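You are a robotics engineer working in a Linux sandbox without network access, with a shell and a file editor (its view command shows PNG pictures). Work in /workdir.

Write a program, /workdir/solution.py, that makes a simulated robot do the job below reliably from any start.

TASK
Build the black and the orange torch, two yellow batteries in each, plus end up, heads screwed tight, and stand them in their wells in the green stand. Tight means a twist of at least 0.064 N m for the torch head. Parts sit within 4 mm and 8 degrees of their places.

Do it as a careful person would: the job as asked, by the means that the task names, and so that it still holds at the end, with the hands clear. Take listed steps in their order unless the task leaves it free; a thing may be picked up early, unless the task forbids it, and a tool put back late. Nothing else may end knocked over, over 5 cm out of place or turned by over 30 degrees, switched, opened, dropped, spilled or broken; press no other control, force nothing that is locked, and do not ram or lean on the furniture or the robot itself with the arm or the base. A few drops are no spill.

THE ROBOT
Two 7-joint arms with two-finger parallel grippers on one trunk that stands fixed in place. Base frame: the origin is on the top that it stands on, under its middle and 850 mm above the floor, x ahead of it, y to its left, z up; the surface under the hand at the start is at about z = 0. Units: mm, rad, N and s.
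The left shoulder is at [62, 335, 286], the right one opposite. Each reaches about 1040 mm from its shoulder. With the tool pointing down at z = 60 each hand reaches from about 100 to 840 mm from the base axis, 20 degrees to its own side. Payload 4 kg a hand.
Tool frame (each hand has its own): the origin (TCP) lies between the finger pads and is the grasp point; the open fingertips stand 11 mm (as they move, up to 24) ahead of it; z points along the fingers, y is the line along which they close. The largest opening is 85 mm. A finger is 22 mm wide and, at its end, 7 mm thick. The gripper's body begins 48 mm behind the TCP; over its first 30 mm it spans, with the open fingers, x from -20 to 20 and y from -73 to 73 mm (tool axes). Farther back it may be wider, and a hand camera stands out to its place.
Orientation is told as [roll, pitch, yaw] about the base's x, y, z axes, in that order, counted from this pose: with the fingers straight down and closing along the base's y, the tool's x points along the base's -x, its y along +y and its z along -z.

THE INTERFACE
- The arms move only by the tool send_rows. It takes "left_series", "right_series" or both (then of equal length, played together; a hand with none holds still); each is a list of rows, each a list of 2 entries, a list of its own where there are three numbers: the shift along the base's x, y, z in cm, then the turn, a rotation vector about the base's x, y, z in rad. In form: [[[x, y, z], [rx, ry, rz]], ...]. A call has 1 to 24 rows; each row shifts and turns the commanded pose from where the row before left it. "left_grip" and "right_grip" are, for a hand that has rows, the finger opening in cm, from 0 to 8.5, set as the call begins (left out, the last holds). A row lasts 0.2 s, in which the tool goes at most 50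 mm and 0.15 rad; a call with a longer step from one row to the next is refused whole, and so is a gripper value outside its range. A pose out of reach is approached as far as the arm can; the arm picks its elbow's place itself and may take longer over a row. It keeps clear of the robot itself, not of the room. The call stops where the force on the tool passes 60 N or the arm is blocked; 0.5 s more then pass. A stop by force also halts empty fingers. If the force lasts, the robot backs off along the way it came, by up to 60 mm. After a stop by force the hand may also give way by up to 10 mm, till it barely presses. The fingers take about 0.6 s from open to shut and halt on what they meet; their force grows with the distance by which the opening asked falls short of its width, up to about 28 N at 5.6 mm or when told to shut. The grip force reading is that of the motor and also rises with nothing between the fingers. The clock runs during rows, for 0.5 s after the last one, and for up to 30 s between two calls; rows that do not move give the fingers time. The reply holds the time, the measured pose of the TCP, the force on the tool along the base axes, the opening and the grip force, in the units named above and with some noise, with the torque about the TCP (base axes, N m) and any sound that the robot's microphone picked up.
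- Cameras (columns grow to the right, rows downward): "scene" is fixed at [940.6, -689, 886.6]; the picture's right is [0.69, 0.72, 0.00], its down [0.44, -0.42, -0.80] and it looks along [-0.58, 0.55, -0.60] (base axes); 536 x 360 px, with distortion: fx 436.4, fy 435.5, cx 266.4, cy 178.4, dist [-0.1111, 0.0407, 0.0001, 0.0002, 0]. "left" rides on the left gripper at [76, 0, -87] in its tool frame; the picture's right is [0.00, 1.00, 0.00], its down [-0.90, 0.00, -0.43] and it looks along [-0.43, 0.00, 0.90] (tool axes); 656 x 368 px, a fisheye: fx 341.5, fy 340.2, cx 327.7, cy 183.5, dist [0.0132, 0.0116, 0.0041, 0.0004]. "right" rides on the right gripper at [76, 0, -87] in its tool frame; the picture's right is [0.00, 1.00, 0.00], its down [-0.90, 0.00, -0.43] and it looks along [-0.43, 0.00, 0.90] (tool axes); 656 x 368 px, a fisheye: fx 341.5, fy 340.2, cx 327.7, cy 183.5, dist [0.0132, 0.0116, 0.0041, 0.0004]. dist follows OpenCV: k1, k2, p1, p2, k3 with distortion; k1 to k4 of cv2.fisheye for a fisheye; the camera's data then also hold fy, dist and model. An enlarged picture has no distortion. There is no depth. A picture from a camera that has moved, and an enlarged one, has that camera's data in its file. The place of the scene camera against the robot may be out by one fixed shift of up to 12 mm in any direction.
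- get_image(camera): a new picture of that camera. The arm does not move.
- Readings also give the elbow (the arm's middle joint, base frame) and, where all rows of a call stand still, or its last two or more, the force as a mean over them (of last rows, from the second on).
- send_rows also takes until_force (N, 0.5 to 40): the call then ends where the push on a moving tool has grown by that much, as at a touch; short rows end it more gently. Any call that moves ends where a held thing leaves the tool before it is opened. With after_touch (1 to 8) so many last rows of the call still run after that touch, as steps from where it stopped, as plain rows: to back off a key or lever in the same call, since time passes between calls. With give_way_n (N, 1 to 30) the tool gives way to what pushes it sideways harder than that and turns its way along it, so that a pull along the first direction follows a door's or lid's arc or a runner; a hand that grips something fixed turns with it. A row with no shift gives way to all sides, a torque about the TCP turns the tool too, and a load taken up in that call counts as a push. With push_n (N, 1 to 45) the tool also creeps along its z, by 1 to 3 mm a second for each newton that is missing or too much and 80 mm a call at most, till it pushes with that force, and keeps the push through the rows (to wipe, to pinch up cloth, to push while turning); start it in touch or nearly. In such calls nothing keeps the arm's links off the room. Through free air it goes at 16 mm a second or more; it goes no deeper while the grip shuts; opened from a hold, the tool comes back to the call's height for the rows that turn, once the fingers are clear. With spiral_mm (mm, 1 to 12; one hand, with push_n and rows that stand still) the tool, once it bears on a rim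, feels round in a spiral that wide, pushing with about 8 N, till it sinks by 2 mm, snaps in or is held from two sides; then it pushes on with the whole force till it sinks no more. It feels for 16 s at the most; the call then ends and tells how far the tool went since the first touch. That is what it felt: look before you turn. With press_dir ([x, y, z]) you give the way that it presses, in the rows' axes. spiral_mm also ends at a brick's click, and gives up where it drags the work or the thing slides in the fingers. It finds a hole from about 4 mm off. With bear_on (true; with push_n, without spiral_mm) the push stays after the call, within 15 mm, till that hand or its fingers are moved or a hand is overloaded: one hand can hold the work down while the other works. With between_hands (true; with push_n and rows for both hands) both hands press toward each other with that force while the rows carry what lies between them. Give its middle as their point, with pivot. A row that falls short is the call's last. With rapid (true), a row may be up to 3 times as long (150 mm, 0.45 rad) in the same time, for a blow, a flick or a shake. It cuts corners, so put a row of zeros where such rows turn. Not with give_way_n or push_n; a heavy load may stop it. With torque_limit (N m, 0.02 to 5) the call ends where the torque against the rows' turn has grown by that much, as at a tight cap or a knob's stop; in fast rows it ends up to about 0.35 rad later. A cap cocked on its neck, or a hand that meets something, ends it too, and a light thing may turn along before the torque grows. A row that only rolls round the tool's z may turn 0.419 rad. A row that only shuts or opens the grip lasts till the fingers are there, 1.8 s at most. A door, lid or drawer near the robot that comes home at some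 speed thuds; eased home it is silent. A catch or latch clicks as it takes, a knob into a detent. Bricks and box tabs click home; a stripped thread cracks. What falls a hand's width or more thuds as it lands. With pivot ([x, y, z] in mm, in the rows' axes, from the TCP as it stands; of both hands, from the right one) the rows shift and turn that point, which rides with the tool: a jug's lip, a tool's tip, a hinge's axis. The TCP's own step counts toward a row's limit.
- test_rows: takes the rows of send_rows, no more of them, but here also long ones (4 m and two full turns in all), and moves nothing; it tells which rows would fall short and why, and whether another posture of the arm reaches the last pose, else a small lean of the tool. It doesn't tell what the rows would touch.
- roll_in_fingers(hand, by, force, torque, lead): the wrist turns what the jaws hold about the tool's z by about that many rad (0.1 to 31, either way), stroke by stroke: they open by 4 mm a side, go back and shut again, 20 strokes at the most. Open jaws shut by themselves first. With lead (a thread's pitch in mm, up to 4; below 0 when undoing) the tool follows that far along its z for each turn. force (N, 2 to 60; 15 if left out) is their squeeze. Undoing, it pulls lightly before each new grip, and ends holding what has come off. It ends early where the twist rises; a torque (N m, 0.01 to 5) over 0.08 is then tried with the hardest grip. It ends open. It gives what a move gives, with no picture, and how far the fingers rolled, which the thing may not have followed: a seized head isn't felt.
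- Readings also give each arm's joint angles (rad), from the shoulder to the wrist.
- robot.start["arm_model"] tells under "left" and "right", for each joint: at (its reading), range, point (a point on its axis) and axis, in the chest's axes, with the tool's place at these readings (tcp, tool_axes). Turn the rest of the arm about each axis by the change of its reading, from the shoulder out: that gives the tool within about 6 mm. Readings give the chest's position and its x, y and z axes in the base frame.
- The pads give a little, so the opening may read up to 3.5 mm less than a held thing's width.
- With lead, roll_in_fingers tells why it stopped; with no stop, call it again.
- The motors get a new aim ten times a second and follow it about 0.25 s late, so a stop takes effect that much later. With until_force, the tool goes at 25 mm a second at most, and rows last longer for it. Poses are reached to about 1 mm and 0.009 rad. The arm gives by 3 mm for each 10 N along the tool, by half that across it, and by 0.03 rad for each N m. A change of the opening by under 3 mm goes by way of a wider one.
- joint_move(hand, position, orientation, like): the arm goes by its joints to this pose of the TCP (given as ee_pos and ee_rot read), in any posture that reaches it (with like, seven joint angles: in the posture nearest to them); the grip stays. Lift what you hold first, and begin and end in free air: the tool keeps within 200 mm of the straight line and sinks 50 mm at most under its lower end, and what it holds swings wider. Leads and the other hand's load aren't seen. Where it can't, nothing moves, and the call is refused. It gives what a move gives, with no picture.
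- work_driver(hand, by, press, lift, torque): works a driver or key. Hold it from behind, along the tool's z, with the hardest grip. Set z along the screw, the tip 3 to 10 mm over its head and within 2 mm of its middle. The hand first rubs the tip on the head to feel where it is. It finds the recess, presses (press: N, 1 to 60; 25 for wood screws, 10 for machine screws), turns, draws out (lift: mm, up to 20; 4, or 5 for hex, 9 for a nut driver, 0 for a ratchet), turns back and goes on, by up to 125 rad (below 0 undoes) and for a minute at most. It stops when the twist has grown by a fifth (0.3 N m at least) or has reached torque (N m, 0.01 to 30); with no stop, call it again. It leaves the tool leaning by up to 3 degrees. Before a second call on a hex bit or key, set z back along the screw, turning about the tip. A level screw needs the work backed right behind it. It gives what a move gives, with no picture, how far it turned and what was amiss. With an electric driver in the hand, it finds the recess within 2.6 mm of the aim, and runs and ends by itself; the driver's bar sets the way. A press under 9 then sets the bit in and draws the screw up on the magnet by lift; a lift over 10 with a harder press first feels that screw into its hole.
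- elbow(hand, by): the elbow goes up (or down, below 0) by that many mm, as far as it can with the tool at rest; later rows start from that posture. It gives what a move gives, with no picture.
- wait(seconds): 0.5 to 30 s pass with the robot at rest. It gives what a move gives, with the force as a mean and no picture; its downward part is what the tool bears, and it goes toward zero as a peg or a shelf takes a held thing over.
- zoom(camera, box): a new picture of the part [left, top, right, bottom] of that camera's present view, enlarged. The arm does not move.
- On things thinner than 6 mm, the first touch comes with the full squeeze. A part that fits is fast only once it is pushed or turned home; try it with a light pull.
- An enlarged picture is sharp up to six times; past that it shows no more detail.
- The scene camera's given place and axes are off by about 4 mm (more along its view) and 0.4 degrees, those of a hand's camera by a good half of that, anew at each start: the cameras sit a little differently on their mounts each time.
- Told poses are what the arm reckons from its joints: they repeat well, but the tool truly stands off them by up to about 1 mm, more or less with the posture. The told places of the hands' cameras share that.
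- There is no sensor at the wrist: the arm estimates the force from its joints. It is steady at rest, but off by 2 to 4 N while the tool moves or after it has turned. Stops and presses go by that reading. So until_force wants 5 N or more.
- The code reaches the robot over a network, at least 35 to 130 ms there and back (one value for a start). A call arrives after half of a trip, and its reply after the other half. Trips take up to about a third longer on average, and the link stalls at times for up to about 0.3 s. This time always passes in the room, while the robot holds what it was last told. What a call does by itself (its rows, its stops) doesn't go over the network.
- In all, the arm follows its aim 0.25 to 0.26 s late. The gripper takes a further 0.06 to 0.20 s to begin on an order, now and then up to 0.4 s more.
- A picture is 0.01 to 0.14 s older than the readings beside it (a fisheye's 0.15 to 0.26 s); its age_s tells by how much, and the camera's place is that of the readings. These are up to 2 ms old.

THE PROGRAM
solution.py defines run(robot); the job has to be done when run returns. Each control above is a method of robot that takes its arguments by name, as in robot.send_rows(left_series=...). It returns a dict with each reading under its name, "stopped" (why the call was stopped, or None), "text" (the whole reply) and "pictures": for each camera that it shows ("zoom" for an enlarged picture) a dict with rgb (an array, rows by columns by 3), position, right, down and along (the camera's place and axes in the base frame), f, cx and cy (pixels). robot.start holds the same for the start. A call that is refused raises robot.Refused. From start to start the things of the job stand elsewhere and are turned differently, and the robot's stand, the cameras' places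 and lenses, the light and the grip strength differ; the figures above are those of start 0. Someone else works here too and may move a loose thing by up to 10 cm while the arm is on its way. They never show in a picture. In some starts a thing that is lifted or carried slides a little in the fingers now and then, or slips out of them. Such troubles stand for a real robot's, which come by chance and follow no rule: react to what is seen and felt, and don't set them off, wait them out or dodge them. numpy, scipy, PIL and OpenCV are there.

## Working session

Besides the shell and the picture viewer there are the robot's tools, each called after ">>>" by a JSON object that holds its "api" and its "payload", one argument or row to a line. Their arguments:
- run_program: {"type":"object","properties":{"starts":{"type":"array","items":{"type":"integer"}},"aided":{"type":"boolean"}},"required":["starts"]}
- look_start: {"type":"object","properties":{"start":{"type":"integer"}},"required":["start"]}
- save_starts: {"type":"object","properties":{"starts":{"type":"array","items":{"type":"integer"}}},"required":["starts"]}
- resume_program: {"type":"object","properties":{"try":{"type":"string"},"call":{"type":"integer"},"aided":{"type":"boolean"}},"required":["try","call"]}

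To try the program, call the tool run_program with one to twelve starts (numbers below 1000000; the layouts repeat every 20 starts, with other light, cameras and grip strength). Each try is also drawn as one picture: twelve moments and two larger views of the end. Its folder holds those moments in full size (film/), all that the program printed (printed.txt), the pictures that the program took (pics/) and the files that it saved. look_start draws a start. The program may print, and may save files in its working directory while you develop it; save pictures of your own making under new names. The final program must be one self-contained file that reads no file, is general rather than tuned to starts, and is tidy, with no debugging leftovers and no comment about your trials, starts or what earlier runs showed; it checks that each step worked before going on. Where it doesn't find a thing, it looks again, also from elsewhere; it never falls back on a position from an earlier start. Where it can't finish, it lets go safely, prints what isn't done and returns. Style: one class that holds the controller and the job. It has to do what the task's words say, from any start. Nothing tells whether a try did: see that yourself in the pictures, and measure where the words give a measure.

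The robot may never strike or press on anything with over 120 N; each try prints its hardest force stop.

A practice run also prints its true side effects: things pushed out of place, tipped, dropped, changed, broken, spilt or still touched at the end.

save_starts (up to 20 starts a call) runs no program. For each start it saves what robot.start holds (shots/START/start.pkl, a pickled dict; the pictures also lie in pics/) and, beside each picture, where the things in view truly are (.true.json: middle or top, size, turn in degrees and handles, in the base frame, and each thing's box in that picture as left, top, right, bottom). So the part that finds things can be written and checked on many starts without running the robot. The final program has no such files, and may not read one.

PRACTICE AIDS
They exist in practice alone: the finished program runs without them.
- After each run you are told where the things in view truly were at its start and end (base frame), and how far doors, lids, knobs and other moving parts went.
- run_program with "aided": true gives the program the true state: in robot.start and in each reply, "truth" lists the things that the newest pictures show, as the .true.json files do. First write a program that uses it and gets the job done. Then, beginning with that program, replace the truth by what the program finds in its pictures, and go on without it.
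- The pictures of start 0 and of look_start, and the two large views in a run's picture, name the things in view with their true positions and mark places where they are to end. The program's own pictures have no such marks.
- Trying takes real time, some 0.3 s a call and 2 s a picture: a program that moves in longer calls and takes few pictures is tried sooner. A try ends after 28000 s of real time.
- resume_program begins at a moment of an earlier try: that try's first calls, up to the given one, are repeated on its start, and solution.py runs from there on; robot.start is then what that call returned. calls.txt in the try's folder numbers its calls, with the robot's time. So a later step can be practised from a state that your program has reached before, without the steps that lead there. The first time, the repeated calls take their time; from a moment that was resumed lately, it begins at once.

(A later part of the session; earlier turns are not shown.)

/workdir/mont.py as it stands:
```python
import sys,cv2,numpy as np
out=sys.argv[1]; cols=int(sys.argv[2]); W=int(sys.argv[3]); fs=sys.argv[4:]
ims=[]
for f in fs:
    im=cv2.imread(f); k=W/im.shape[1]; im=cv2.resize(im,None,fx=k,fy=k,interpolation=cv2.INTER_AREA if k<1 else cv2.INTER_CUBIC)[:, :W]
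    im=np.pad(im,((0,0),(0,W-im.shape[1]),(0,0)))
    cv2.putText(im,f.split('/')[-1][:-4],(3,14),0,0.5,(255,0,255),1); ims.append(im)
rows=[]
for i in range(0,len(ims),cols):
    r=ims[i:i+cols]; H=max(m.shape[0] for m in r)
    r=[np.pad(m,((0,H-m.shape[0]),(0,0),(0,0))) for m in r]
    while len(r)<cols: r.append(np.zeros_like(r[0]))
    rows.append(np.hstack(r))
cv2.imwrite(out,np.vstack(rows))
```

```bash
cd /workdir; cat > lg.sh <<'E'
# lg.sh run [from] [to] : log without motion lines
f=$(ls -d runs/$1*)/printed.txt
awk -v a=${2:-0} -v b=${3:-99999} '{ if (substr($1,1,1)=="#") n=substr($1,2)+0; if (n>=a && n<=b) print }' $f
E
sh lg.sh 013_start21 40 230 | grep -v "send . n[0-9]* p[^{]*$" | cut -c1-190 | grep -v "plan_grasp\|_grip"
```

```text
#41 t48    examine left <yellow battery [259.55 122.77  49.99] [ 0. -0.  1.]>
#42 t48       fit yellow battery top [260.81 122.23  49.97] axis [-0. -0.  1.] share 0.84 n 121
#42 t48     key None
#42 t48     = <grasp left [260.81 122.23  53.  ] z[ 0.13  0.22 -0.97] x[-0.48 -0.84 -0.26] o46.0 True>
#45 t52         send l n8 p[261.1, 122.3, 53.7] F[-0.3, -0.2, -0.1] w46.3 g0.1 {'until_force': 7} 
#45 t52    take left <yellow battery [260.81 122.23  49.97] [ 0. -0.  1.]> <yellow battery [260.81 122.23  49.97] [ 0. -0.  1.]>
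#46 t54     = True
#47 t55   insert left <seat black rim [392.4  162.93 221.57]>
#48 t58    gauge left
#49 t58       fit yellow battery top [399.28 153.06 307.6 ] axis [ 0.08 -0.14  0.99] share 0.74 n 98
#49 t58     = True
#49 t58     hold <yellow battery [1.76 0.03 5.12] [-0.23  0.   -0.97]> None
#50 t58       fit black rim top [392.37 163.31 221.61] axis [ 0.07 -0.12  0.99] share 0.91 n 101
#52 t60    lower left <seat black rim [392.37 163.31 221.61]> 5
#53 t62         send l n6 p[396.8, 157.8, 271.8] F[0.3, -0.3, -0.8] w26.0 g41.6 {'until_force': 5} 
#53 t62     = 4.71
#53 t62    lower left <seat black rim [392.37 163.31 221.61]> 24.00
#54 t64         send l n10 p[395.5, 159.6, 253.0] F[-0.8, 0.6, 0.0] w26.0 g42.3 {'until_force': 5} 
#54 t64     = 23.64
#56 t67   count_batteries <black barrel [392.4  162.93 221.57] [ 0.07 -0.12  0.99]>
#58 t68       fit black rim top [392.75 162.5  221.59] axis [ 0.07 -0.12  0.99] share 0.61 n 137
#58 t68    = 1
#58 t68  bring <yellow battery [ 268.3  -198.44   49.98] [0. 0. 1.]> <seat black rim [392.75 162.5  221.59]> .
#58 t68   pick <yellow battery [ 268.3  -198.44   49.98] [0. 0. 1.]> <seat black rim [392.75 162.5  221.59]>
#58 t68     = <grasp left [ 268.3  -198.44   50.98] z[-0. -0. -1.] x[-0.87 -0.5   0.  ] o46.0 True>
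#60 t73    examine left <yellow battery [ 268.3  -198.44   49.98] [0. 0. 1.]>
#61 t73       fit yellow battery top [ 270.45 -201.43   49.95] axis [-0.  0.  1.] share 0.75 n 118
#61 t73     key None
#61 t73     = <grasp left [ 270.45 -201.43   50.95] z[-0. -0. -1.] x[-0.87 -0.5   0.  ] o46.0 True>
#66 t79         send l n9 p[271.1, -201.6, 50.4] F[1.2, -0.4, 0.2] w46.3 g0.0 {'until_force': 7} 
#66 t79    take left <yellow battery [ 270.45 -201.43   49.95] [0. 0. 1.]> <yellow battery [ 270.45 -201.43   49.95] [0. 0. 1.]>
#67 t80     = True
#68 t82   insert left <seat black rim [392.75 162.5  221.59]>
#69 t86    gauge left
#70 t86       fit yellow battery top [420.41 198.23 307.94] axis [ 0.06 -0.14  0.99] share 0.83 n 89
#70 t86     = True
#70 t86     hold <yellow battery [ 0.56 -0.    1.73] [ 0.02  0.   -1.  ]> None
#71 t86       fit black rim top [392.68 162.41 221.63] axis [ 0.07 -0.12  0.99] share 0.83 n 116
#75 t90    lower left <seat black rim [392.68 162.41 221.63]> 5
#76 t92         send l n6 p[396.8, 157.7, 268.5] F[0.8, 0.9, 0.1] w26.0 g41.5 {'until_force': 5} 
#76 t92     = 4.45
#76 t92    lower left <seat black rim [392.68 162.41 221.63]> 24.00
#77 t94         send l n10 p[395.2, 159.7, 249.2] F[-0.7, -1.2, -0.8] w26.0 g41.8 {'until_force': 5} 
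#77 t94     = 23.91
#79 t96   count_batteries <black barrel [392.75 162.5  221.59] [ 0.07 -0.12  0.99]>
#81 t97       fit black rim top [392.79 162.48 221.58] axis [ 0.07 -0.12  0.99] share 0.66 n 137
#81 t97    = 2
#81 t97 fit_head black
#81 t97  bring <black head [370.42  79.81  36.  ] [-0. -0. -1.]> <seat black rim [392.79 162.48 221.58]> .
#81 t97   pick <black head [370.42  79.81  36.  ] [-0. -0. -1.]> <seat black rim [392.79 162.48 221.58]>
#81 t97     = <grasp left [370.42  79.81  67.34] z[-0.07  0.25 -0.97] x[ 0.25 -0.93 -0.26] o62.6 False>
#83 t101    examine left <black head [370.42  79.81  36.  ] [-0. -0. -1.]>
#84 t101       fit black head top [372.61  75.49  36.18] axis [-0.  0. -1.] share 0.69 n 190
#84 t101     key None
#84 t101     = <grasp left [372.61  75.49  67.52] z[-0.07  0.25 -0.97] x[ 0.25 -0.93 -0.26] o62.6 False>
#87 t105         send l n8 p[372.7, 75.8, 68.3] F[-0.6, -1.3, 0.5] w62.4 g0.3 {'until_force': 7} 
#87 t105    take left <black head [372.61  75.49  36.18] [-0. -0. -1.]> <black head [372.61  75.49  36.18] [-0. -0. -1.]>
#88 t107     = True
#89 t108   hand_over left
#94 t118       fit black head top [381.38 -68.1  329.69] axis [-0.01 -1.    0.03] share 0.79 n 151
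#96 t121         send r n9 p[381.0, -67.7, 329.4] F[2.0, -0.6, -0.9] w65.2 g0.0 {'until_force': 7} 
#96 t121    take right <black head [372.61  75.49  36.18] [-0. -0. -1.]> <black head [381.38 -68.1  329.69] [-0.01 -1.    0.03]>
#97 t123     = True
#100 t129   insert right <seat black rim [392.79 162.48 221.58]>
#101 t133    gauge right
#102 t133       fit black head top [355.52  93.04 288.98] axis [ 0.07 -0.11  0.99] share 0.67 n 123
#102 t133       fit black head top [357.2   95.21 292.84] axis [ 0.05 -0.15  0.99] share 0.49 n 123
#102 t133     = True
#102 t133     hold <black head [ 1.16  0.01 -0.51] [ 0.01  0.   -1.  ]> None
#103 t133       fit black rim top [391.92 163.39 221.76] axis [ 0.07 -0.12  0.99] share 0.84 n 137
#105 t136    lower right <seat black rim [391.92 163.39 221.76]> 5
#106 t138         send r n6 p[393.5, 159.0, 249.0] F[0.4, -0.3, -0.7] w42.8 g42.0 {'until_force': 5} STOP stopped in row 6 (right hand): the force on the tool changed by as much as was asked
#107 t139         send r n2 p[393.3, 159.1, 246.1] F[-0.7, 0.6, 1.0] w42.8 g41.3 {'until_force': 5} 
#107 t139     = 4.76
#107 t139    lower right <seat black rim [391.92 163.39 221.76]> 10.40
#108 t140         send r n3 p[393.5, 160.3, 243.4] F[-0.2, 0.5, 3.0] w42.8 g41.5 {'until_force': 5} 
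#108 t140     = 7.56
#110 t143   sits <black head [372.61  75.49  36.18] [-0. -0. -1.]> <seat black rim [391.92 163.39 221.76]> 7.40
#111 t145    examine right <black head [393.53 160.69 244.14] [ 0.07 -0.12  0.99]>
#112 t145       fit black lens top [394.45 162.18 244.24] axis [ 0.07 -0.12  0.99] share 0.49 n 92
#112 t145     key None
#112 t145    = True
#112 t145  screw <black head [394.45 162.18 244.24] [ 0.07 -0.12  0.99]> <seat black rim [391.92 163.39 221.76]>
#112 t145    = <grasp right [394.4  162.27 243.5 ] z[-0.07  0.12 -0.99] x[ 0.96  0.27 -0.04] o62.6 True>
#114 t148   examine right <black head [394.45 162.18 244.24] [ 0.07 -0.12  0.99]>
#115 t148       fit black lens top [393.15 160.48 244.09] axis [ 0.07 -0.12  0.99] share 0.84 n 109
#115 t148    key None
#115 t148    = <grasp right [393.09 160.56 243.35] z[-0.07  0.12 -0.99] x[ 0.96  0.27 -0.04] o62.6 True>
#120 t154         send r n9 p[393.2, 159.9, 243.4] F[2.9, -1.6, 1.3] w63.1 g0.1 {'until_force': 7} 
#121 t196         roll r n0 p[393.8, 159.9, 241.6] F[-3.0, -2.8, 0.2] w63.1 g0.0 {'by': 7.5, 'force': 20, 'torque': 0.2, 'lead': 2.6} STOP the twist at the wrist rose to the torque asked for
#121 t196         >> ['fingers rolled: 6.51', 'strokes: 5']
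#122 t208         roll r n0 p[393.5, 160.4, 242.0] F[0.1, -2.4, 0.3] w63.1 g0.0 {'by': 7.5, 'force': 20, 'torque': 0.2, 'lead': 2.6} STOP the twist at the wrist rose to the torque asked for
#122 t208         >> ['fingers rolled: 0.052', 'strokes: 2']
#123 t209 stand black
#123 t209  bring <black torch [392.96 160.78 241.57] [ 0.07 -0.12  0.99]> <seat black well [ 445.3  -280.8    39.95]> .
#123 t209   pick <black torch [392.96 160.78 241.57] [ 0.07 -0.12  0.99]> <seat black well [ 445.3  -280.8    39.95]>
#123 t209     = <grasp right [392.91 160.87 240.83] z[-0.07  0.12 -0.99] x[0.71 0.71 0.03] o62.6 True>
#124 t210    examine right <black torch [392.96 160.78 241.57] [ 0.07 -0.12  0.99]>
#125 t210       fit black lens top [392.5  160.5  241.47] axis [ 0.07 -0.12  0.99] share 0.64 n 111
#125 t210     key None
#125 t210     = <grasp right [392.44 160.59 240.73] z[-0.07  0.12 -0.99] x[0.71 0.71 0.03] o62.6 True>
#128 t214         send r n8 p[392.3, 161.0, 241.4] F[0.8, -0.3, 1.7] w63.1 g0.1 {'until_force': 7} 
#128 t214    take right <black torch [392.5  160.5  241.47] [ 0.07 -0.12  0.99]> <black torch [392.5  160.5  241.47] [ 0.07 -0.12  0.99]>
#129 t216     = True
#130 t219   insert right <seat black well [ 445.3  -280.8    39.95]>
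#131 t224    gauge right
#132 t224       fit black torch top [ 445.22 -254.73  218.15] axis [-0.    0.02  1.  ] share 0.77 n 191
#132 t224     = True
#132 t224     hold <black torch [-1.48 -0.03  1.94] [-0.01  0.   -1.  ]> None
#133 t224       fit black well top [ 445.35 -282.68   39.83] axis [-0.  0.  1.] share 1.00 n 172
#137 t228    lower right <seat black well [ 445.35 -282.68   39.83]> 5
#138 t229         send r n6 p[445.3, -284.0, 178.7] F[0.4, -0.5, -2.0] w42.8 g42.2 {'until_force': 5} 
#138 t229     = 5.03
#138 t229    lower right <seat black well [ 445.35 -282.68   39.83]> 35.00
#139 t233         send r n15 p[445.3, -284.5, 149.1] F[0.2, 1.3, 0.5] w42.8 g41.7 {'until_force': 5} 
#139 t233     = 34.63
#141 t235   sits <black torch [392.5  160.5  241.47] [ 0.07 -0.12  0.99]> <seat black well [ 445.35 -282.68   39.83]> 32.00
#142 t236    examine right <black torch [ 445.35 -282.68  149.83] [0. 0. 1.]>
#143 t236       fit black lens top [ 445.53 -286.05  149.89] axis [ 0. -0.  1.] share 0.58 n 92
#143 t236     key None
#143 t236    = True
#143 t236 mount_barrel orange
#143 t236  bring <orange barrel [184.61 -91.28 121.94] [0. 0. 1.]> <seat tube [391.4  164.6  207.71]> .
#143 t236   pick <orange barrel [184.61 -91.28 121.94] [0. 0. 1.]> <seat tube [391.4  164.6  207.71]>
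#143 t236     = <grasp right [184.61 -91.28 122.2 ] z[-0. -0. -1.] x[ 0.71 -0.71  0.  ] o53.0 True>
#145 t240    examine right <orange barrel [184.61 -91.28 121.94] [0. 0. 1.]>
#146 t240       fit orange barrel top [187.52 -90.59 121.78] axis [ 0. -0.  1.] share 0.96 n 208
#146 t240     key [ 0.82 -0.58 -0.  ]
#146 t240     = <grasp right [187.52 -90.59 122.05] z[-0. -0. -1.] x[ 0.5  -0.87  0.  ] o53.0 True>
#149 t245         send r n8 p[187.4, -89.8, 121.9] F[0.3, -0.5, 1.0] w53.2 g0.0 {'until_force': 7} 
#149 t245    take right <orange barrel [187.52 -90.59 121.78] [0. 0. 1.]> <orange barrel [187.52 -90.59 121.78] [0. 0. 1.]>
#150 t246     = True
#151 t247   insert right <seat tube [391.4  164.6  207.71]>
#153 t256    gauge right
#154 t256       fit orange barrel top [453.21 135.82 363.27] axis [ 0.07 -0.12  0.99] share 0.98 n 149
#154 t256     = True
#154 t256     hold <orange barrel [-0.29 -0.05  2.11] [ 0.01  0.   -1.  ]> [ 0.9  -0.43  0.01]
#155 t256       fit tube top [389.9  165.08 207.79] axis [ 0.07 -0.12  0.99] share 0.59 n 162
#157 t258    lower right <seat tube [389.9  165.08 207.79]> 5
#158 t260         send r n6 p[398.8, 150.9, 327.9] F[0.0, -2.7, 0.9] w32.8 g41.2 {'until_force': 5} STOP stopped in row 6 (right hand): the force on the tool changed by as much as was asked;
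#159 t261         send r n2 p[398.8, 150.7, 327.9] F[0.4, -1.0, 2.8] w32.8 g41.8 {'until_force': 5} 
#159 t261     = 2.82
#159 t261    feel_in right <seat tube [389.9  165.08 207.79]>
#160 t271         send r n3 p[396.4, 157.8, 262.2] F[0.3, 1.5, 0.4] w32.8 g41.7 {'push_n': 4, 'spiral_mm': 4} 
#160 t271         >> ['the right tool went since the first touch: [-2.5, 7.1, -65.7]']
#160 t271    lower right <seat tube [389.9  165.08 207.79]> 95.00
#161 t274         send r n14 p[394.5, 160.7, 237.1] F[-1.5, 0.4, 0.1] w32.8 g42.2 {'until_force': 5} 
#161 t274     = 94.23
#163 t277   sits <orange barrel [187.52 -90.59 121.78] [0. 0. 1.]> <seat tube [389.9  165.08 207.79]> 108.00
#164 t278    examine right <orange barrel [390.9  163.41 221.65] [ 0.07 -0.12  0.99]>
#165 t278       fit orange rim top [392.77 162.69 221.37] axis [ 0.07 -0.12  0.99] share 0.96 n 104
#165 t278     key [-0.98 -0.18  0.05]
#165 t278    = True
#165 t278 load_batteries orange
#165 t278  bring <yellow battery [ 214.03 -196.18   49.98] [-0.  0.  1.]> <seat orange rim [392.77 162.69 221.37]> .
#165 t278   pick <yellow battery [ 214.03 -196.18   49.98] [-0.  0.  1.]> <seat orange rim [392.77 162.69 221.37]>
#165 t278     = <grasp right [ 214.03 -196.18   53.01] z[-0.18 -0.18 -0.97] x[ 0.68  0.68 -0.26] o46.0 True>
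#167 t283    examine right <yellow battery [ 214.03 -196.18   49.98] [-0.  0.  1.]>
#168 t283       fit yellow battery top [ 217.42 -196.7    49.94] axis [0. 0. 1.] share 0.69 n 121
#168 t283     key None
#168 t283     = <grasp right [ 217.42 -196.7    52.97] z[-0.18 -0.18 -0.97] x[ 0.68  0.68 -0.26] o46.0 True>
#171 t287         send r n9 p[217.8, -196.9, 52.6] F[-0.8, 0.6, 2.0] w46.3 g0.0 {'until_force': 7} 
#171 t287    take right <yellow battery [ 217.42 -196.7    49.94] [-0.  0.  1.]> <yellow battery [ 217.42 -196.7    49.94] [-0.  0.  1.]>
#172 t288     = True
#173 t289   insert right <seat orange rim [392.77 162.69 221.37]>
#174 t293    gauge right
#175 t293       fit yellow battery top [400.18 152.26 306.56] axis [ 0.06 -0.1   0.99] share 0.81 n 97
#175 t293     = True
#175 t293     hold <yellow battery [ 1.11 -0.1   5.54] [-0.24  0.   -0.97]> None
#176 t293       fit orange rim top [392.58 162.9  221.37] axis [ 0.07 -0.12  0.99] share 0.95 n 103
#178 t296    lower right <seat orange rim [392.58 162.9  221.37]> 5
#179 t297         send r n6 p[396.1, 156.6, 271.9] F[1.9, 2.8, -1.8] w26.0 g41.8 {'until_force': 5} 
#179 t297     = 4.60
#179 t297    lower right <seat orange rim [392.58 162.9  221.37]> 24.00
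#180 t300         send r n10 p[395.6, 159.4, 252.6] F[0.2, -2.2, 0.7] w26.0 g41.2 {'until_force': 5} 
#180 t300     = 24.08
#182 t302   count_batteries <orange barrel [392.77 162.69 221.37] [ 0.07 -0.12  0.99]>
#184 t304       fit orange rim top [392.22 162.46 221.4 ] axis [ 0.07 -0.12  0.99] share 0.47 n 137
#184 t304    = 1
#184 t304  bring <yellow battery [ 201.79 -273.49   49.99] [-0.  0.  1.]> <seat orange rim [392.22 162.46 221.4 ]> .
#184 t304   pick <yellow battery [ 201.79 -273.49   49.99] [-0.  0.  1.]> <seat orange rim [392.22 162.46 221.4 ]>
#184 t304     = <grasp left [ 201.79 -273.49   50.99] z[ 0. -0. -1.] x[-0. -1.  0.] o46.0 True>
#187 t315    examine left <yellow battery [ 201.79 -273.49   49.99] [-0.  0.  1.]>
#188 t315       fit yellow battery top [ 204.57 -278.31   49.97] axis [-0. -0.  1.] share 0.92 n 118
#188 t315     key None
#188 t315     = <grasp left [ 204.57 -278.31   50.97] z[ 0. -0. -1.] x[-0. -1.  0.] o46.0 True>
#192 t320         send l n9 p[203.6, -278.4, 50.8] F[-1.0, 0.2, 0.9] w46.3 g0.1 {'until_force': 7} 
#192 t320    take left <yellow battery [ 204.57 -278.31   49.97] [-0.  0.  1.]> <yellow battery [ 204.57 -278.31   49.97] [-0.  0.  1.]>
#193 t321     = True
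#194 t322   insert left <seat orange rim [392.22 162.46 221.4 ]>
#195 t327    gauge left
#196 t327       fit yellow battery top [346.35 205.78 307.98] axis [ 0.09 -0.13  0.99] share 0.81 n 84
#196 t327     = True
#196 t327     hold <yellow battery [ 0.02 -0.05  1.33] [ 0.02  0.   -1.  ]> None
#197 t327       fit orange rim top [393.47 161.78 221.27] axis [ 0.07 -0.12  0.99] share 0.52 n 128
#200 t330    lower left <seat orange rim [393.47 161.78 221.27]> 5
#201 t332         send l n6 p[396.6, 155.6, 266.6] F[-0.6, -0.4, 0.6] w25.6 g41.9 {'until_force': 5} 
#201 t332     = 5.47
#201 t332    lower left <seat orange rim [393.47 161.78 221.27]> 24.00
#202 t334         send l n10 p[396.1, 158.4, 248.9] F[0.0, 0.5, -0.9] w25.6 g42.0 {'until_force': 5} 
#202 t334     = 23.37
#204 t337   count_batteries <orange barrel [392.22 162.46 221.4 ] [ 0.07 -0.12  0.99]>
#206 t338       fit orange rim top [393.37 163.3  221.49] axis [ 0.07 -0.12  0.99] share 0.48 n 137
#206 t338    = 2
#206 t338 fit_head orange
#206 t338  bring <orange head [ 326.13 -261.82    0.02] [ 0.  0. -1.]> <seat orange rim [393.37 163.3  221.49]> .
#206 t338   pick <orange head [ 326.13 -261.82    0.02] [ 0.  0. -1.]> <seat orange rim [393.37 163.3  221.49]>
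#206 t338     = <grasp left [ 326.13 -261.82   29.27] z[ 0.  0. -1.] x[-0. -1. -0.] o62.6 False>
#208 t343    examine left <orange head [ 326.13 -261.82    0.02] [ 0.  0. -1.]>
#209 t343       fit orange head top [ 328.68 -262.96    0.13] axis [ 0. -0. -1.] share 0.48 n 190
#209 t343     key None
#209 t343     = <grasp left [ 328.67 -262.96   29.39] z[ 0.  0. -1.] x[-0. -1. -0.] o62.6 False>
#213 t349         send l n9 p[328.3, -263.3, 28.2] F[0.1, -0.6, 0.8] w62.4 g0.1 {'until_force': 7} 
#213 t349    take left <orange head [ 328.68 -262.96    0.13] [ 0.  0. -1.]> <orange head [ 328.68 -262.96    0.13] [ 0.  0. -1.]>
#214 t351     = True
#215 t352   hand_over left
#221 t369       fit orange head top [380.42   3.08 331.32] axis [-0.01 -0.99  0.12] share 0.69 n 150
#224 t373         send r n8 p[380.4, 4.2, 331.0] F[2.2, 2.1, 0.9] w64.4 g0.1 {'until_force': 7} 
#224 t373    take right <orange head [ 328.68 -262.96    0.13] [ 0.  0. -1.]> <orange head [380.42   3.08 331.32] [-0.01 -0.99  0.12]>
#225 t375     = True
#228 t380   insert right <seat orange rim [393.37 163.3  221.49]>
#229 t385    gauge right
#230 t385       fit orange head top [331.14 124.09 289.65] axis [ 0.07 -0.11  0.99] share 0.74 n 116
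#230 t385     = True
#230 t385     hold <orange head [ 0.3  -0.06 -1.76] [ 0.01  0.   -1.  ]> None
```

```bash
cd /workdir && for d in runs/013_*; do ls -l --time-style=full-iso $d/v003.png $d/printed.txt $d/film.png | awk '{print $7,$9}'; done; sh lg.sh 013_start22 30 92 | cut -c1-200 | grep -v "plan_grasp\|_grip" | head -90
```

```text
00:00:00.000000000 runs/013_start21/film.png
23:40:59.737732159 runs/013_start21/printed.txt
23:08:54.853650970 runs/013_start21/v003.png
00:00:00.000000000 runs/013_start22/film.png
23:13:24.593662347 runs/013_start22/printed.txt
23:08:58.041651105 runs/013_start22/v003.png
00:00:00.000000000 runs/013_start35/film.png
23:35:33.649718405 runs/013_start35/printed.txt
23:08:55.885651014 runs/013_start35/v003.png
#30 t26   = False
#30 t26  recognise right [344. 618.  25.] [<yellow battery None [0. 0. 1.]>] 16
#31 t26   = False
#31 t26  recognise right [342. 550.  25.] [<yellow battery None [0. 0. 1.]>] 16
#32 t26   = False
#33 t33         send r n24 p[316.2, -167.1, 294.5] F[-0.4, 0.0, 0.8] w85.1 g0.1  
#34 t34         send r n1 p[316.7, -170.2, 295.4] F[-1.1, -1.5, -0.1] w85.1 g0.0  
#36 t36         send r n7 p[304.8, 53.3, 294.5] F[-2.8, -1.4, 1.8] w85.1 g0.2  
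#37 t36  recognise right [270. 254.  25.] [<yellow battery None [0. 0. 1.]>] 16
#38 t36   = False
#38 t36  recognise right [266. 282.  25.] [<yellow battery None [0. 0. 1.]>] 16
#39 t36   = False
#39 t36  recognise right [294. 168.  25.] [<yellow battery None [0. 0. 1.]>] 16
#40 t36   = False
#40 t36  recognise right [286.  26.  25.] [<yellow battery None [0. 0. 1.]>] 16
#41 t36   = False
#42 t36  recognise scene [664. 658.  25.] [<yellow battery None [0. 0. 1.]>] 16
#43 t36   = False
#43 t36  recognise scene [660. 686.  25.] [<yellow battery None [0. 0. 1.]>] 16
#44 t36   = False
#44 t36  recognise scene [106. 760.  25.] [<yellow battery None [0. 0. 1.]>] 16
#45 t36       fit yellow battery top [114.22 768.52   0.  ] axis [-0.  0. -1.] share 0.46 n 130
#45 t36       fit yellow battery top [ 86.09 767.9   12.99] axis [-0.98  0.19 -0.  ] share 0.46 n 130
#45 t36   = False
#45 t36  recognise scene [668. 630.  25.] [<yellow battery None [0. 0. 1.]>] 16
#46 t36   = False
#46 t36  recognise scene [ 16. 516.  25.] [<yellow battery None [0. 0. 1.]>] 16
#47 t36   = False
#47 t36  recognise scene [320.  82.  25.] [<yellow battery None [0. 0. 1.]>] 16
#48 t36       fit yellow battery top [337.14  60.4   13.  ] axis [ 0.68 -0.73 -0.  ] share 0.57 n 130
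#48 t36   = True
#48 t36 calibrate right orange well [ 444.89 -415.58   40.09] [0. 0. 1.]
#49 t45         send r n13 p[444.7, -416.5, 160.4] F[-0.1, 1.4, 0.4] w85.1 g0.2  
#50 t45       fit orange well top [ 446.33 -415.18   40.27] axis [-0.  0.  1.] share 0.57 n 219
#51 t46         send r n4 p[446.0, -415.1, 90.2] F[-0.2, -1.7, 1.6] w85.1 g0.0  
#52 t46       fit orange well top [ 446.2  -416.47   40.52] axis [0. 0. 1.] share 0.52 n 219
#53 t50         send r n13 p[446.5, -416.5, 91.1] F[-0.2, -1.3, 0.7] w85.1 g0.0  
#54 t50       fit orange well top [ 446.74 -418.67   40.68] axis [ 0. -0.  1.] share 0.41 n 219
#55 t53         send r n13 p[446.8, -418.1, 90.2] F[0.1, -0.7, 0.7] w85.1 g0.0  
#56 t53       fit orange well top [ 444.09 -420.19   40.97] axis [ 0. -0.  1.] share 0.55 n 219
#57 t55         send r n5 p[443.3, -420.2, 161.6] F[-0.1, 0.5, -2.3] w85.1 g0.0  
#58 t55       fit orange well top [ 442.33 -420.07   41.2 ] axis [-0. -0.  1.] share 0.72 n 219
#58 t55       fit orange well top [ 444.83 -418.05   41.24] axis [-0.  0.  1.] share 0.96 n 1095
#58 t55  = [<fit [ 444.83 -418.05   41.24] [-0.  0.  1.] 0.96 m[-1.07  0.5   1.63  0.    0.    0.  ]> [. . . . .]]
#58 t55 camera [ 72.71   1.6  -84.5 ]
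#58 t55 calibrate left black rim [396.01 116.22 222.26] [ 0.07 -0.12  0.99]
#59 t58         send r n8 p[280.2, -579.2, 299.7] F[-0.4, 0.0, -0.3] w85.1 g0.1  
#60 t62         send l n15 p[404.7, 104.4, 341.2] F[1.5, -1.8, -1.4] w85.1 g0.0  
#61 t62       fit black rim top [390.54 112.4  222.21] axis [ 0.07 -0.12  0.99] share 0.89 n 104
#62 t64         send l n4 p[393.6, 105.0, 271.5] F[1.3, -1.3, -2.8] w85.1 g0.0  
#63 t64       fit black rim top [391.07 111.73 222.14] axis [ 0.07 -0.12  0.99] share 0.92 n 104
#64 t68         send l n12 p[394.3, 106.4, 271.7] F[5.2, -2.1, -0.3] w85.1 g0.0  
#65 t68       fit black rim top [392.88 112.72 222.2 ] axis [ 0.07 -0.12  0.99] share 0.94 n 104
#66 t71         send l n12 p[396.3, 105.9, 271.4] F[3.5, -2.3, -2.8] w85.1 g0.1  
#67 t71       fit black rim top [392.41 114.75 222.56] axis [ 0.07 -0.12  0.99] share 0.91 n 104
#68 t73         send l n5 p[400.6, 100.6, 341.8] F[3.8, -2.9, -3.8] w85.1 g0.0  
#69 t73       fit black rim top [391.86 115.62 222.73] axis [ 0.07 -0.12  0.99] share 0.91 n 104
#69 t73       fit black rim top [391.45 113.45 222.53] axis [ 0.07 -0.12  0.99] share 0.83 n 520
#69 t73  = [<fit [391.45 113.45 222.53] [ 0.07 -0.12  0.99] 0.83 m[-1.29 -0.28  1.72 -0.    0.   -0.  ]> [. . . . .]]
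#69 t73 camera [ 75.25  -1.03 -84.71]
#69 t73 mount_barrel black
#69 t73 load_batteries black
#69 t73  bring <yellow battery [281.98  49.55  50.  ] [-0. -0.  1.]> <seat black rim [391.45 113.45 222.53]> .
#69 t73   pick <yellow battery [281.98  49.55  50.  ] [-0. -0.  1.]> <seat black rim [391.45 113.45 222.53]>
#69 t73     = <grasp left [281.98  49.55  51.  ] z[ 0.  0. -1.] x[-0.97 -0.26 -0.  ] o46.0 True>
#71 t80         send l n24 p[295.3, 56.3, 207.1] F[2.6, 0.0, 2.1] w46.4 g0.0  
#72 t82         send l n5 p[282.1, 50.7, 120.9] F[1.1, -2.1, -1.7] w46.4 g0.1  
#72 t82    examine left <yellow battery [281.98  49.55  50.  ] [-0. -0.  1.]>
#73 t82       fit yellow battery top [283.23  49.97  49.99] axis [-0. -0.  1.] share 0.86 n 118
#73 t82     key None
#73 t82     = <grasp left [283.23  49.97  50.99] z[ 0.  0. -1.] x[-0.97 -0.26 -0.  ] o46.0 True>
#74 t83         send l n2 p[283.4, 49.2, 83.0] F[-0.8, -3.2, 1.8] w46.4 g0.1  
#75 t84         send l n1 p[283.6, 49.6, 82.8] F[-0.5, -3.3, 1.2] w46.4 g0.1  
#76 t85         send l n1 p[283.1, 51.2, 82.7] F[1.4, -3.0, 2.1] w46.4 g0.0  
#77 t86         send l n1 p[283.4, 49.9, 83.1] F[2.0, -3.0, 1.4] w46.4 g0.1  
#78 t88         send l n9 p[282.9, 49.8, 50.7] F[-1.4, 0.5, -2.2] w46.4 g0.1 {'until_force': 7} 
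#78 t88    take left <yellow battery [283.23  49.97  49.99] [-0. -0.  1.]> <yellow battery [283.23  49.97  49.99] [-0. -0.  1.]>
#79 t89     = True
#80 t90         send l n3 p[283.0, 49.9, 85.8] F[-1.8, 0.4, -4.6] w26.0 g29.0  
#80 t90   insert left <seat black rim [391.45 113.45 222.53]>
#81 t94         send l n13 p[458.5, 147.1, 310.7] F[-1.3, 1.3, -0.6] w26.0 g29.5  
#81 t94    gauge left
#82 t94       fit yellow battery top [458.82 147.36 309.32] axis [ 0.05 -0.12  0.99] share 0.84 n 86
#82 t94     = True
#82 t94     hold <yellow battery [-0.41 -0.12  1.38] [ 0.02  0.   -1.  ]> None
#83 t94       fit black rim top [391.36 113.12 222.53] axis [ 0.07 -0.12  0.99] share 0.73 n 137
#84 t96         send l n4 p[396.2, 103.3, 301.0] F[1.9, 1.2, -2.0] w26.0 g28.8  
#85 t96         send l n1 p[394.6, 106.1, 279.2] F[-0.1, 0.8, -1.5] w26.0 g28.9  
#85 t96    lower left <seat black rim [391.36 113.12 222.53]> 5
#86 t98         send l n6 p[394.7, 106.8, 268.5] F[-0.7, -1.5, 1.0] w26.0 g28.8 {'until_force': 5} 
```

```bash
cd /workdir && sh lg.sh 013_start35 80 135 | cut -c1-260 | grep -v "plan_grasp" | head -100
```

```text
#80 t90       fit yellow battery top [357.42 190.86 310.05] axis [ 0.08 -0.1   0.99] share 0.79 n 80
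#80 t90     = True
#80 t90     hold <yellow battery [ 0.08 -0.11  0.27] [ 0.02  0.   -1.  ]> None
#81 t90       fit black rim top [393.94 263.02 222.46] axis [ 0.07 -0.12  0.99] share 0.72 n 137
#82 t92         send l n4 p[399.7, 254.0, 299.2] F[-0.5, -0.4, -0.2] w25.6 g36.9  
#83 t92         send l n1 p[397.7, 256.3, 279.0] F[-0.3, 0.4, 0.0] w25.6 g36.4  
#83 t92    lower left <seat black rim [393.94 263.02 222.46]> 5
#84 t94         send l n6 p[396.8, 256.9, 267.5] F[-0.4, -0.6, -1.0] w25.6 g37.0 {'until_force': 5} 
#84 t94     = 4.73
#84 t94    lower left <seat black rim [393.94 263.02 222.46]> 24.00
#85 t97         send l n10 p[396.1, 259.1, 248.4] F[-0.6, -0.8, -0.6] w25.6 g37.2 {'until_force': 5} 
#85 t97     = 23.96
#86 t98         send l n1 p[396.1, 259.1, 248.5] F[0.3, -0.8, -0.1] w42.8 g0.0 {'left_grip': 4.2} 
#87 t99         send l n3 p[399.0, 253.4, 293.9] F[-0.4, -0.8, 0.4] w42.8 g0.1  
#87 t99   count_batteries <black barrel [393.86 263.39 222.41] [ 0.07 -0.12  0.99]>
#88 t100         send l n3 p[349.0, 202.4, 296.8] F[-0.4, -0.1, -0.1] w42.8 g0.0  
#89 t100       fit black rim top [393.44 262.75 222.41] axis [ 0.07 -0.12  0.99] share 0.63 n 137
#89 t100    = 2
#89 t100 fit_head black
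#89 t100  bring <black head [376.12 175.59  36.  ] [-0. -0. -1.]> <seat black rim [393.44 262.75 222.41]> .
#89 t100   pick <black head [376.12 175.59  36.  ] [-0. -0. -1.]> <seat black rim [393.44 262.75 222.41]>
#89 t100     = <grasp right [376.12 175.59  67.34] z[-0.13  0.22 -0.97] x[ 0.48 -0.84 -0.26] o62.6 False>
#90 t104         send l n12 p[281.2, 579.1, 300.0] F[0.3, -1.0, -1.5] w42.8 g0.1  
#91 t105         send r n1 p[279.6, -580.1, 299.3] F[-4.3, -5.7, -4.5] w63.1 g0.1 {'right_grip': 6.26} 
#92 t110         send r n19 p[377.1, 176.3, 136.8] F[-3.9, -6.4, -3.4] w63.1 g0.0  
#92 t110    examine right <black head [376.12 175.59  36.  ] [-0. -0. -1.]>
#93 t110       fit black head top [373.8  178.33  36.09] axis [ 0.  0. -1.] share 0.39 n 191
the black head is not where it was
#93 t110   pick <black head None [-0. -0. -1.]> <seat black rim [393.44 262.75 222.41]>
#93 t110    search [<black head None [-0. -0. -1.]>]
#94 t110     recognise right [376.12 175.59  45.  ] [<black head None [-0. -0. -1.]>] 110
#95 t110      = False
#96 t118         send r n24 p[276.0, 219.8, 283.1] F[-2.3, -4.4, -2.6] w63.1 g0.2  
#97 t121         send r n8 p[239.4, 236.1, 295.8] F[0.6, -0.5, -0.4] w63.1 g0.2  
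#98 t121     recognise right [376.12 175.59  45.  ] [<black head None [-0. -0. -1.]>] 110
#99 t121       fit black head top [372.86 177.5   36.02] axis [ 0. -0. -1.] share 0.71 n 191
#99 t121      = True
#99 t121     = <grasp right [372.85 177.51  67.36] z[-0.13  0.22 -0.97] x[ 0.48 -0.84 -0.26] o62.6 False>
#100 t127         send r n24 p[349.8, 187.7, 254.9] F[-4.2, -5.9, -3.9] w63.1 g0.1  
#101 t129         send r n8 p[373.1, 177.1, 136.7] F[-3.3, -5.3, -1.6] w63.1 g0.1  
#101 t129    examine right <black head [372.86 177.5   36.02] [ 0. -0. -1.]>
#102 t129       fit black head top [373.23 177.98  36.08] axis [ 0. -0. -1.] share 0.34 n 190
the black head is not where it was
#102 t129   pick <black head None [ 0. -0. -1.]> <seat black rim [393.44 262.75 222.41]>
#102 t129    search [<black head None [ 0. -0. -1.]>]
#103 t129     recognise right [372.85 177.51  45.  ] [<black head None [ 0. -0. -1.]>] 110
#104 t129      = False
#105 t138         send r n24 p[273.3, 221.5, 283.1] F[-1.2, -4.0, -2.7] w63.1 g0.0  
#106 t140         send r n8 p[236.6, 238.4, 295.5] F[0.4, -1.8, 0.0] w63.1 g0.0  
#107 t140     recognise right [372.85 177.51  45.  ] [<black head None [ 0. -0. -1.]>] 110
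#108 t140       fit black head top [372.81 177.57  36.  ] axis [ 0. -0. -1.] share 0.73 n 191
#108 t140      = True
#108 t140     = <grasp right [372.8  177.58  67.35] z[-0.13  0.22 -0.97] x[ 0.48 -0.84 -0.26] o62.6 False>
#109 t146         send r n24 p[349.2, 187.6, 255.7] F[-5.4, -6.0, -4.4] w63.1 g0.1  
#110 t148         send r n8 p[372.6, 177.0, 136.7] F[-5.0, -5.5, -1.4] w63.1 g0.0  
#110 t148    examine right <black head [372.81 177.57  36.  ] [ 0. -0. -1.]>
#111 t148       fit black head top [373.38 178.5   36.06] axis [ 0. -0. -1.] share 0.34 n 190
the black head is not where it was
#111 t148   pick <black head None [ 0. -0. -1.]> <seat black rim [393.44 262.75 222.41]>
#111 t148    search [<black head None [ 0. -0. -1.]>]
#112 t148     recognise right [372.81 177.58  45.  ] [<black head None [ 0. -0. -1.]>] 110
#113 t148      = False
#114 t157         send r n24 p[273.0, 221.5, 282.4] F[-1.3, -3.6, -2.3] w63.1 g0.0  
#115 t159         send r n8 p[236.8, 238.2, 295.5] F[0.8, -1.0, -1.6] w63.1 g0.0  
#116 t159     recognise right [372.81 177.58  45.  ] [<black head None [ 0. -0. -1.]>] 110
#117 t159       fit black head top [372.97 177.48  36.  ] axis [ 0. -0. -1.] share 0.73 n 191
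#117 t159      = True
#117 t159     = <grasp right [372.96 177.48  67.34] z[-0.13  0.22 -0.97] x[ 0.48 -0.84 -0.26] o62.6 False>
#118 t166         send r n24 p[349.7, 187.6, 255.6] F[-5.8, -6.1, -4.0] w63.1 g0.0  
#119 t168         send r n8 p[372.8, 177.6, 136.8] F[-2.4, -4.9, -3.4] w63.1 g0.1  
#119 t168    examine right <black head [372.97 177.48  36.  ] [ 0. -0. -1.]>
#120 t168       fit black head top [372.92 178.64  36.05] axis [ 0. -0. -1.] share 0.32 n 190
the black head is not where it was
#120 t168   pick <black head None [ 0. -0. -1.]> <seat black rim [393.44 262.75 222.41]>
#120 t168    search [<black head None [ 0. -0. -1.]>]
#121 t168     recognise right [372.96 177.48  45.  ] [<black head None [ 0. -0. -1.]>] 110
#122 t168      = False
#123 t176         send r n24 p[272.8, 221.8, 283.0] F[-0.6, -3.6, -2.6] w63.1 g0.2  
#124 t178         send r n8 p[237.1, 238.1, 295.2] F[0.9, -2.1, 0.2] w63.1 g0.0  
#125 t178     recognise right [372.96 177.48  45.  ] [<black head None [ 0. -0. -1.]>] 110
#126 t178       fit black head top [372.59 177.59  36.01] axis [ 0. -0. -1.] share 0.71 n 191
#126 t178      = True
#126 t178     = <grasp right [372.58 177.59  67.35] z[-0.13  0.22 -0.97] x[ 0.48 -0.84 -0.26] o62.6 False>
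#127 t185         send r n24 p[349.6, 187.7, 255.6] F[-5.5, -5.8, -4.4] w63.1 g0.0  
#128 t187         send r n8 p[372.1, 176.9, 136.7] F[-3.5, -6.2, -2.3] w63.1 g0.1  
#128 t187    examine right <black head [372.59 177.59  36.01] [ 0. -0. -1.]>
#129 t187       fit black head top [372.1  177.96  36.1 ] axis [-0. -0. -1.] share 0.54 n 190
#129 t187     key None
#129 t187     = <grasp right [372.09 177.97  67.44] z[-0.13  0.22 -0.97] x[ 0.48 -0.84 -0.26] o62.6 False>
#130 t188         send r n2 p[372.2, 177.8, 100.1] F[-3.8, -4.9, -2.7] w63.1 g0.0  
#131 t189         send r n1 p[372.0, 178.1, 99.0] F[-2.7, -4.4, -2.8] w63.1 g0.0  
#132 t191         send r n8 p[372.0, 178.5, 68.2] F[-0.7, -0.7, 0.5] w63.1 g0.1 {'until_force': 7} 
#132 t191    take right <black head [372.1  177.96  36.1 ] [ 0. -0. -1.]> <black head [372.1  177.96  36.1 ] [ 0. -0. -1.]>
#133 t193         send r n1 p[372.0, 178.6, 68.7] F[-1.0, -0.9, 0.4] w42.8 g37.2 {'right_grip': 0.0} 
#133 t193     = True
#134 t194         send r n3 p[371.9, 178.0, 103.5] F[0.0, -2.0, -2.4] w42.8 g36.9  
#134 t194   hand_over right
#135 t198         send r n17 p[370.6, -30.9, 329.6] F[-3.5, -4.5, -1.4] w42.8 g36.5  
```

```bash
cd /workdir && sh lg.sh 013_start35 135 215 | cut -c1-250 | grep -v "plan_grasp" | head -120
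```

```text
#135 t198         send r n17 p[370.6, -30.9, 329.6] F[-3.5, -4.5, -1.4] w42.8 g36.5  
#136 t200         send l n1 p[280.6, 580.0, 300.1] F[0.8, -0.8, -0.8] w64.8 g0.1 {'left_grip': 6.459999999999999} 
#137 t204         send l n17 p[429.0, 162.9, 329.4] F[1.2, 1.9, -0.3] w64.4 g0.0  
#138 t206         send l n4 p[399.0, 62.2, 329.9] F[1.7, 1.2, 0.8] w64.8 g0.1  
#139 t206       fit black head top [383.43   1.67 328.03] axis [ 0.3   0.95 -0.02] share 0.74 n 151
#140 t207         send l n2 p[392.8, 31.6, 327.6] F[1.3, 0.7, 0.9] w64.4 g0.0  
#141 t209         send l n9 p[382.8, 0.7, 327.1] F[0.6, 0.5, -0.5] w64.4 g0.1 {'until_force': 7} 
#141 t209    take left <black head [372.1  177.96  36.1 ] [ 0. -0. -1.]> <black head [383.43   1.67 328.03] [ 0.3   0.95 -0.02]>
#142 t211         send l n1 p[383.0, 1.0, 327.1] F[0.6, 0.3, -0.7] w42.8 g37.2 {'left_grip': 0.0} 
#142 t211     = True
#143 t212         send r n1 p[370.2, -30.7, 329.8] F[-2.1, -5.9, -0.3] w64.4 g0.1 {'right_grip': 6.459999999999999} 
#144 t213         send r n3 p[365.4, -110.1, 340.3] F[-1.6, -4.1, -0.1] w64.4 g0.0  
#145 t217         send r n13 p[279.4, -579.9, 299.9] F[-1.0, -0.7, -1.9] w64.4 g0.0  
#145 t217   insert left <seat black rim [393.44 262.75 222.41]>
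#146 t221         send l n17 p[335.4, 294.7, 289.6] F[-1.8, -1.6, -0.5] w42.8 g36.8  
#146 t221    gauge left
#147 t221       fit black head top [334.39 295.36 289.87] axis [ 0.06 -0.11  0.99] share 0.63 n 113
#147 t221       fit black head top [333.55 295.76 290.29] axis [ 0.01 -0.08  1.  ] share 0.73 n 102
#147 t221     = True
#147 t221     hold <black head [-1.23 -0.08 -0.12] [-0.02  0.   -1.  ]> None
#148 t221       fit black rim top [393.62 262.28 222.47] axis [ 0.07 -0.12  0.99] share 0.74 n 137
#149 t222         send l n4 p[399.1, 253.9, 278.5] F[-1.0, -1.7, -1.4] w42.8 g36.8  
#150 t223         send l n1 p[396.1, 257.9, 258.1] F[-0.5, -2.6, -1.0] w42.8 g36.6  
#151 t224         send l n1 p[397.4, 258.1, 258.1] F[-1.4, -1.7, -0.9] w42.8 g36.8  
#152 t225         send l n1 p[397.6, 257.2, 258.1] F[-1.4, -1.5, -0.6] w42.8 g37.1  
#152 t225    lower left <seat black rim [393.62 262.28 222.47]> 5
#153 t227         send l n6 p[397.3, 258.8, 246.8] F[0.5, 0.8, -0.3] w42.8 g36.6 {'until_force': 5} 
#153 t227     = 5.09
#153 t227    lower left <seat black rim [393.62 262.28 222.47]> 10.40
#154 t228         send l n3 p[397.6, 258.4, 246.7] F[-0.1, -0.7, 2.6] w42.8 g36.5 {'until_force': 5} STOP stopped in row 3 (left hand): the force on the tool changed by as much as was asked; the commanded pose now lies on the row's line, as far along
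#154 t228     = 5.12
#155 t229         send l n1 p[397.4, 258.4, 245.4] F[-0.4, 0.1, -0.2] w58.4 g0.1 {'left_grip': 5.86} 
#156 t230         send l n3 p[400.3, 253.0, 291.1] F[-0.4, -0.3, -0.2] w58.4 g0.0  
#156 t230   sits <black head [372.1  177.96  36.1 ] [ 0. -0. -1.]> <seat black rim [393.62 262.28 222.47]> 7.40
#157 t232         send l n4 p[404.5, 256.9, 314.6] F[0.1, 0.5, -0.3] w58.4 g0.0  
#157 t232    examine left <black head [395.22 259.6  244.86] [ 0.07 -0.12  0.99]>
#158 t232       fit black lens top [397.93 260.05 244.69] axis [ 0.07 -0.12  0.99] share 0.42 n 92
the black head is not where it was
#158 t232   pick <black head None [ 0.07 -0.12  0.99]> <seat black rim [393.62 262.28 222.47]>
#158 t232    search [<black head None [ 0.07 -0.12  0.99]>]
#159 t232     recognise left [394.16 261.38  45.  ] [<black head None [ 0.07 -0.12  0.99]>] 110
#160 t232       fit black head top [425.64 154.84  21.29] axis [-1.   -0.    0.02] share 0.54 n 112
#160 t232       fit black head top [461.07 184.03  57.38] axis [ 1.    0.02 -0.01] share 0.55 n 112
#160 t232      = True
#160 t232     = <grasp left [456.15 154.9   25.2 ] z[-0.72 -0.   -0.69] x[ 0.69  0.   -0.72] o62.6 False>
#161 t235         send l n1 p[404.6, 256.7, 314.7] F[0.6, 0.3, -0.1] w62.4 g0.0 {'left_grip': 6.26} 
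#162 t238         send l n9 p[456.3, 154.8, 94.7] F[-0.3, -0.9, -0.4] w62.4 g0.1  
#162 t238    examine left <black head [425.64 154.84  21.29] [-1.   -0.    0.02]>
#163 t238       fit black head top [421.71 143.02  21.14] axis [-1.    0.07  0.03] share 0.28 n 191
#163 t238       fit black head top [456.12 163.98  20.62] axis [ 0.96  0.29 -0.02] share 0.30 n 151
the black head is not where it was
#163 t238   pick <black head None [-1.   -0.    0.02]> <seat black rim [393.62 262.28 222.47]>
#163 t238    search [<black head None [-1.   -0.    0.02]>]
#164 t238     recognise left [440.64 154.87  45.  ] [<black head None [-1.   -0.    0.02]>] 110
#165 t238      = False
#165 t238     recognise left [424.  88.  25.] [<black head None [-1.   -0.    0.02]>] 16
#166 t238      = False
#166 t238     recognise left [452.  98.  25.] [<black head None [-1.   -0.    0.02]>] 16
#167 t238      = False
#167 t238     recognise left [240. 556.  25.] [<black head None [-1.   -0.    0.02]>] 16
#168 t238      = False
#168 t238     recognise left [ 350. -138.   25.] [<black head None [-1.   -0.    0.02]>] 16
#169 t238      = False
#169 t238     recognise left [222. 584.  25.] [<black head None [-1.   -0.    0.02]>] 16
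#170 t238      = False
#170 t238     recognise left [194. 596.  25.] [<black head None [-1.   -0.    0.02]>] 16
#171 t238      = False
#171 t238     recognise left [190. 624.  25.] [<black head None [-1.   -0.    0.02]>] 16
#172 t238      = False
#172 t238     recognise left [226. 528.  25.] [<black head None [-1.   -0.    0.02]>] 16
#173 t238       fit black head top [123.08 638.91  -0.05] axis [ 0. -0. -1.] share 0.53 n 112
#173 t238      = True
#173 t238     = <grasp left [123.07 638.91  31.29] z[ 0.07 -0.25 -0.97] x[-0.25  0.93 -0.26] o62.6 False>
#174 t250         send l n21 p[122.8, 638.9, 101.8] F[1.1, 0.2, -0.3] w62.4 g0.0  
#174 t250    examine left <black head [123.08 638.91  -0.05] [ 0. -0. -1.]>
#175 t250       fit black head top [134.94 644.45  -0.06] axis [ 0. -0. -1.] share 0.27 n 191
the black head is not where it was
#175 t250   pick <black head None [ 0. -0. -1.]> <seat black rim [393.62 262.28 222.47]>
#175 t250    search [<black head None [ 0. -0. -1.]>]
#176 t250     recognise left [123.08 638.91  45.  ] [<black head None [ 0. -0. -1.]>] 110
#177 t250      = False
#177 t250     recognise left [122. 696.  25.] [<black head None [ 0. -0. -1.]>] 16
#178 t250      = False
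#178 t250     recognise left [ 90. 692.  25.] [<black head None [ 0. -0. -1.]>] 16
#179 t250      = False
#179 t250     recognise left [150. 710.  25.] [<black head None [ 0. -0. -1.]>] 16
#180 t250      = False
#180 t250     recognise left [142. 626.  25.] [<black head None [ 0. -0. -1.]>] 16
#181 t250      = False
#181 t250     recognise left [140. 584.  25.] [<black head None [ 0. -0. -1.]>] 16
#182 t250      = False
#182 t250     recognise left [150. 682.  25.] [<black head None [ 0. -0. -1.]>] 16
#183 t250      = False
#183 t250     recognise left [320. 714.  25.] [<black head None [ 0. -0. -1.]>] 16
#184 t250      = False
#184 t250     recognise left [798. 416.  25.] [<black head None [ 0. -0. -1.]>] 16
#185 t250      = False
#186 t259         send l n8 p[-9.2, 695.9, 294.5] F[0.7, -1.2, -1.7] w62.4 g0.0  
#187 t259     recognise left [123.08 638.91  45.  ] [<black head None [ 0. -0. -1.]>] 110
#188 t259      = False
#188 t259     recognise left [ 88. 726.  25.] [<black head None [ 0. -0. -1.]>] 16
#189 t259      = False
#189 t259     recognise left [102. 766.  25.] [<black head None [ 0. -0. -1.]>] 16
#190 t259      = False
#190 t259     recognise left [128. 718.  25.] [<black head None [ 0. -0. -1.]>] 16
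#191 t259      = False
#191 t259     recognise left [ 78. 796.  25.] [<black head None [ 0. -0. -1.]>] 16
#192 t259      = False
#192 t259     recognise left [ 74. 754.  25.] [<black head None [ 0. -0. -1.]>] 16
#193 t259      = False
#193 t259     recognise left [130. 772.  25.] [<black head None [ 0. -0. -1.]>] 16
#194 t259      = False
#194 t259     recognise left [ 74. 698.  25.] [<black head None [ 0. -0. -1.]>] 16
#195 t259      = False
#195 t259     recognise left [136. 618.  25.] [<black head None [ 0. -0. -1.]>] 16
#196 t259      = False
#197 t270         send l n19 p[256.7, 693.9, 294.4] F[0.3, -1.2, 0.4] w62.4 g0.1  
#198 t270     recognise left [123.08 638.91  45.  ] [<black head None [ 0. -0. -1.]>] 110
#199 t270      = False
#199 t270     recognise left [138. 738.  25.] [<black head None [ 0. -0. -1.]>] 16
```

```bash
cd /workdir/runs && python3 ../mont.py ../v/m.png 4 500 013_start35/f093_* 013_start35/f099_* 013_start21/f084_* 013_start21/f094_* 013_start21/f102_* 013_start21/f112_* 013_start21/f115_* 013_start21/f155_* 013_start21/f184_* 013_start21/f209_* 013_start21/f221_*
```

```text
(no output)
```

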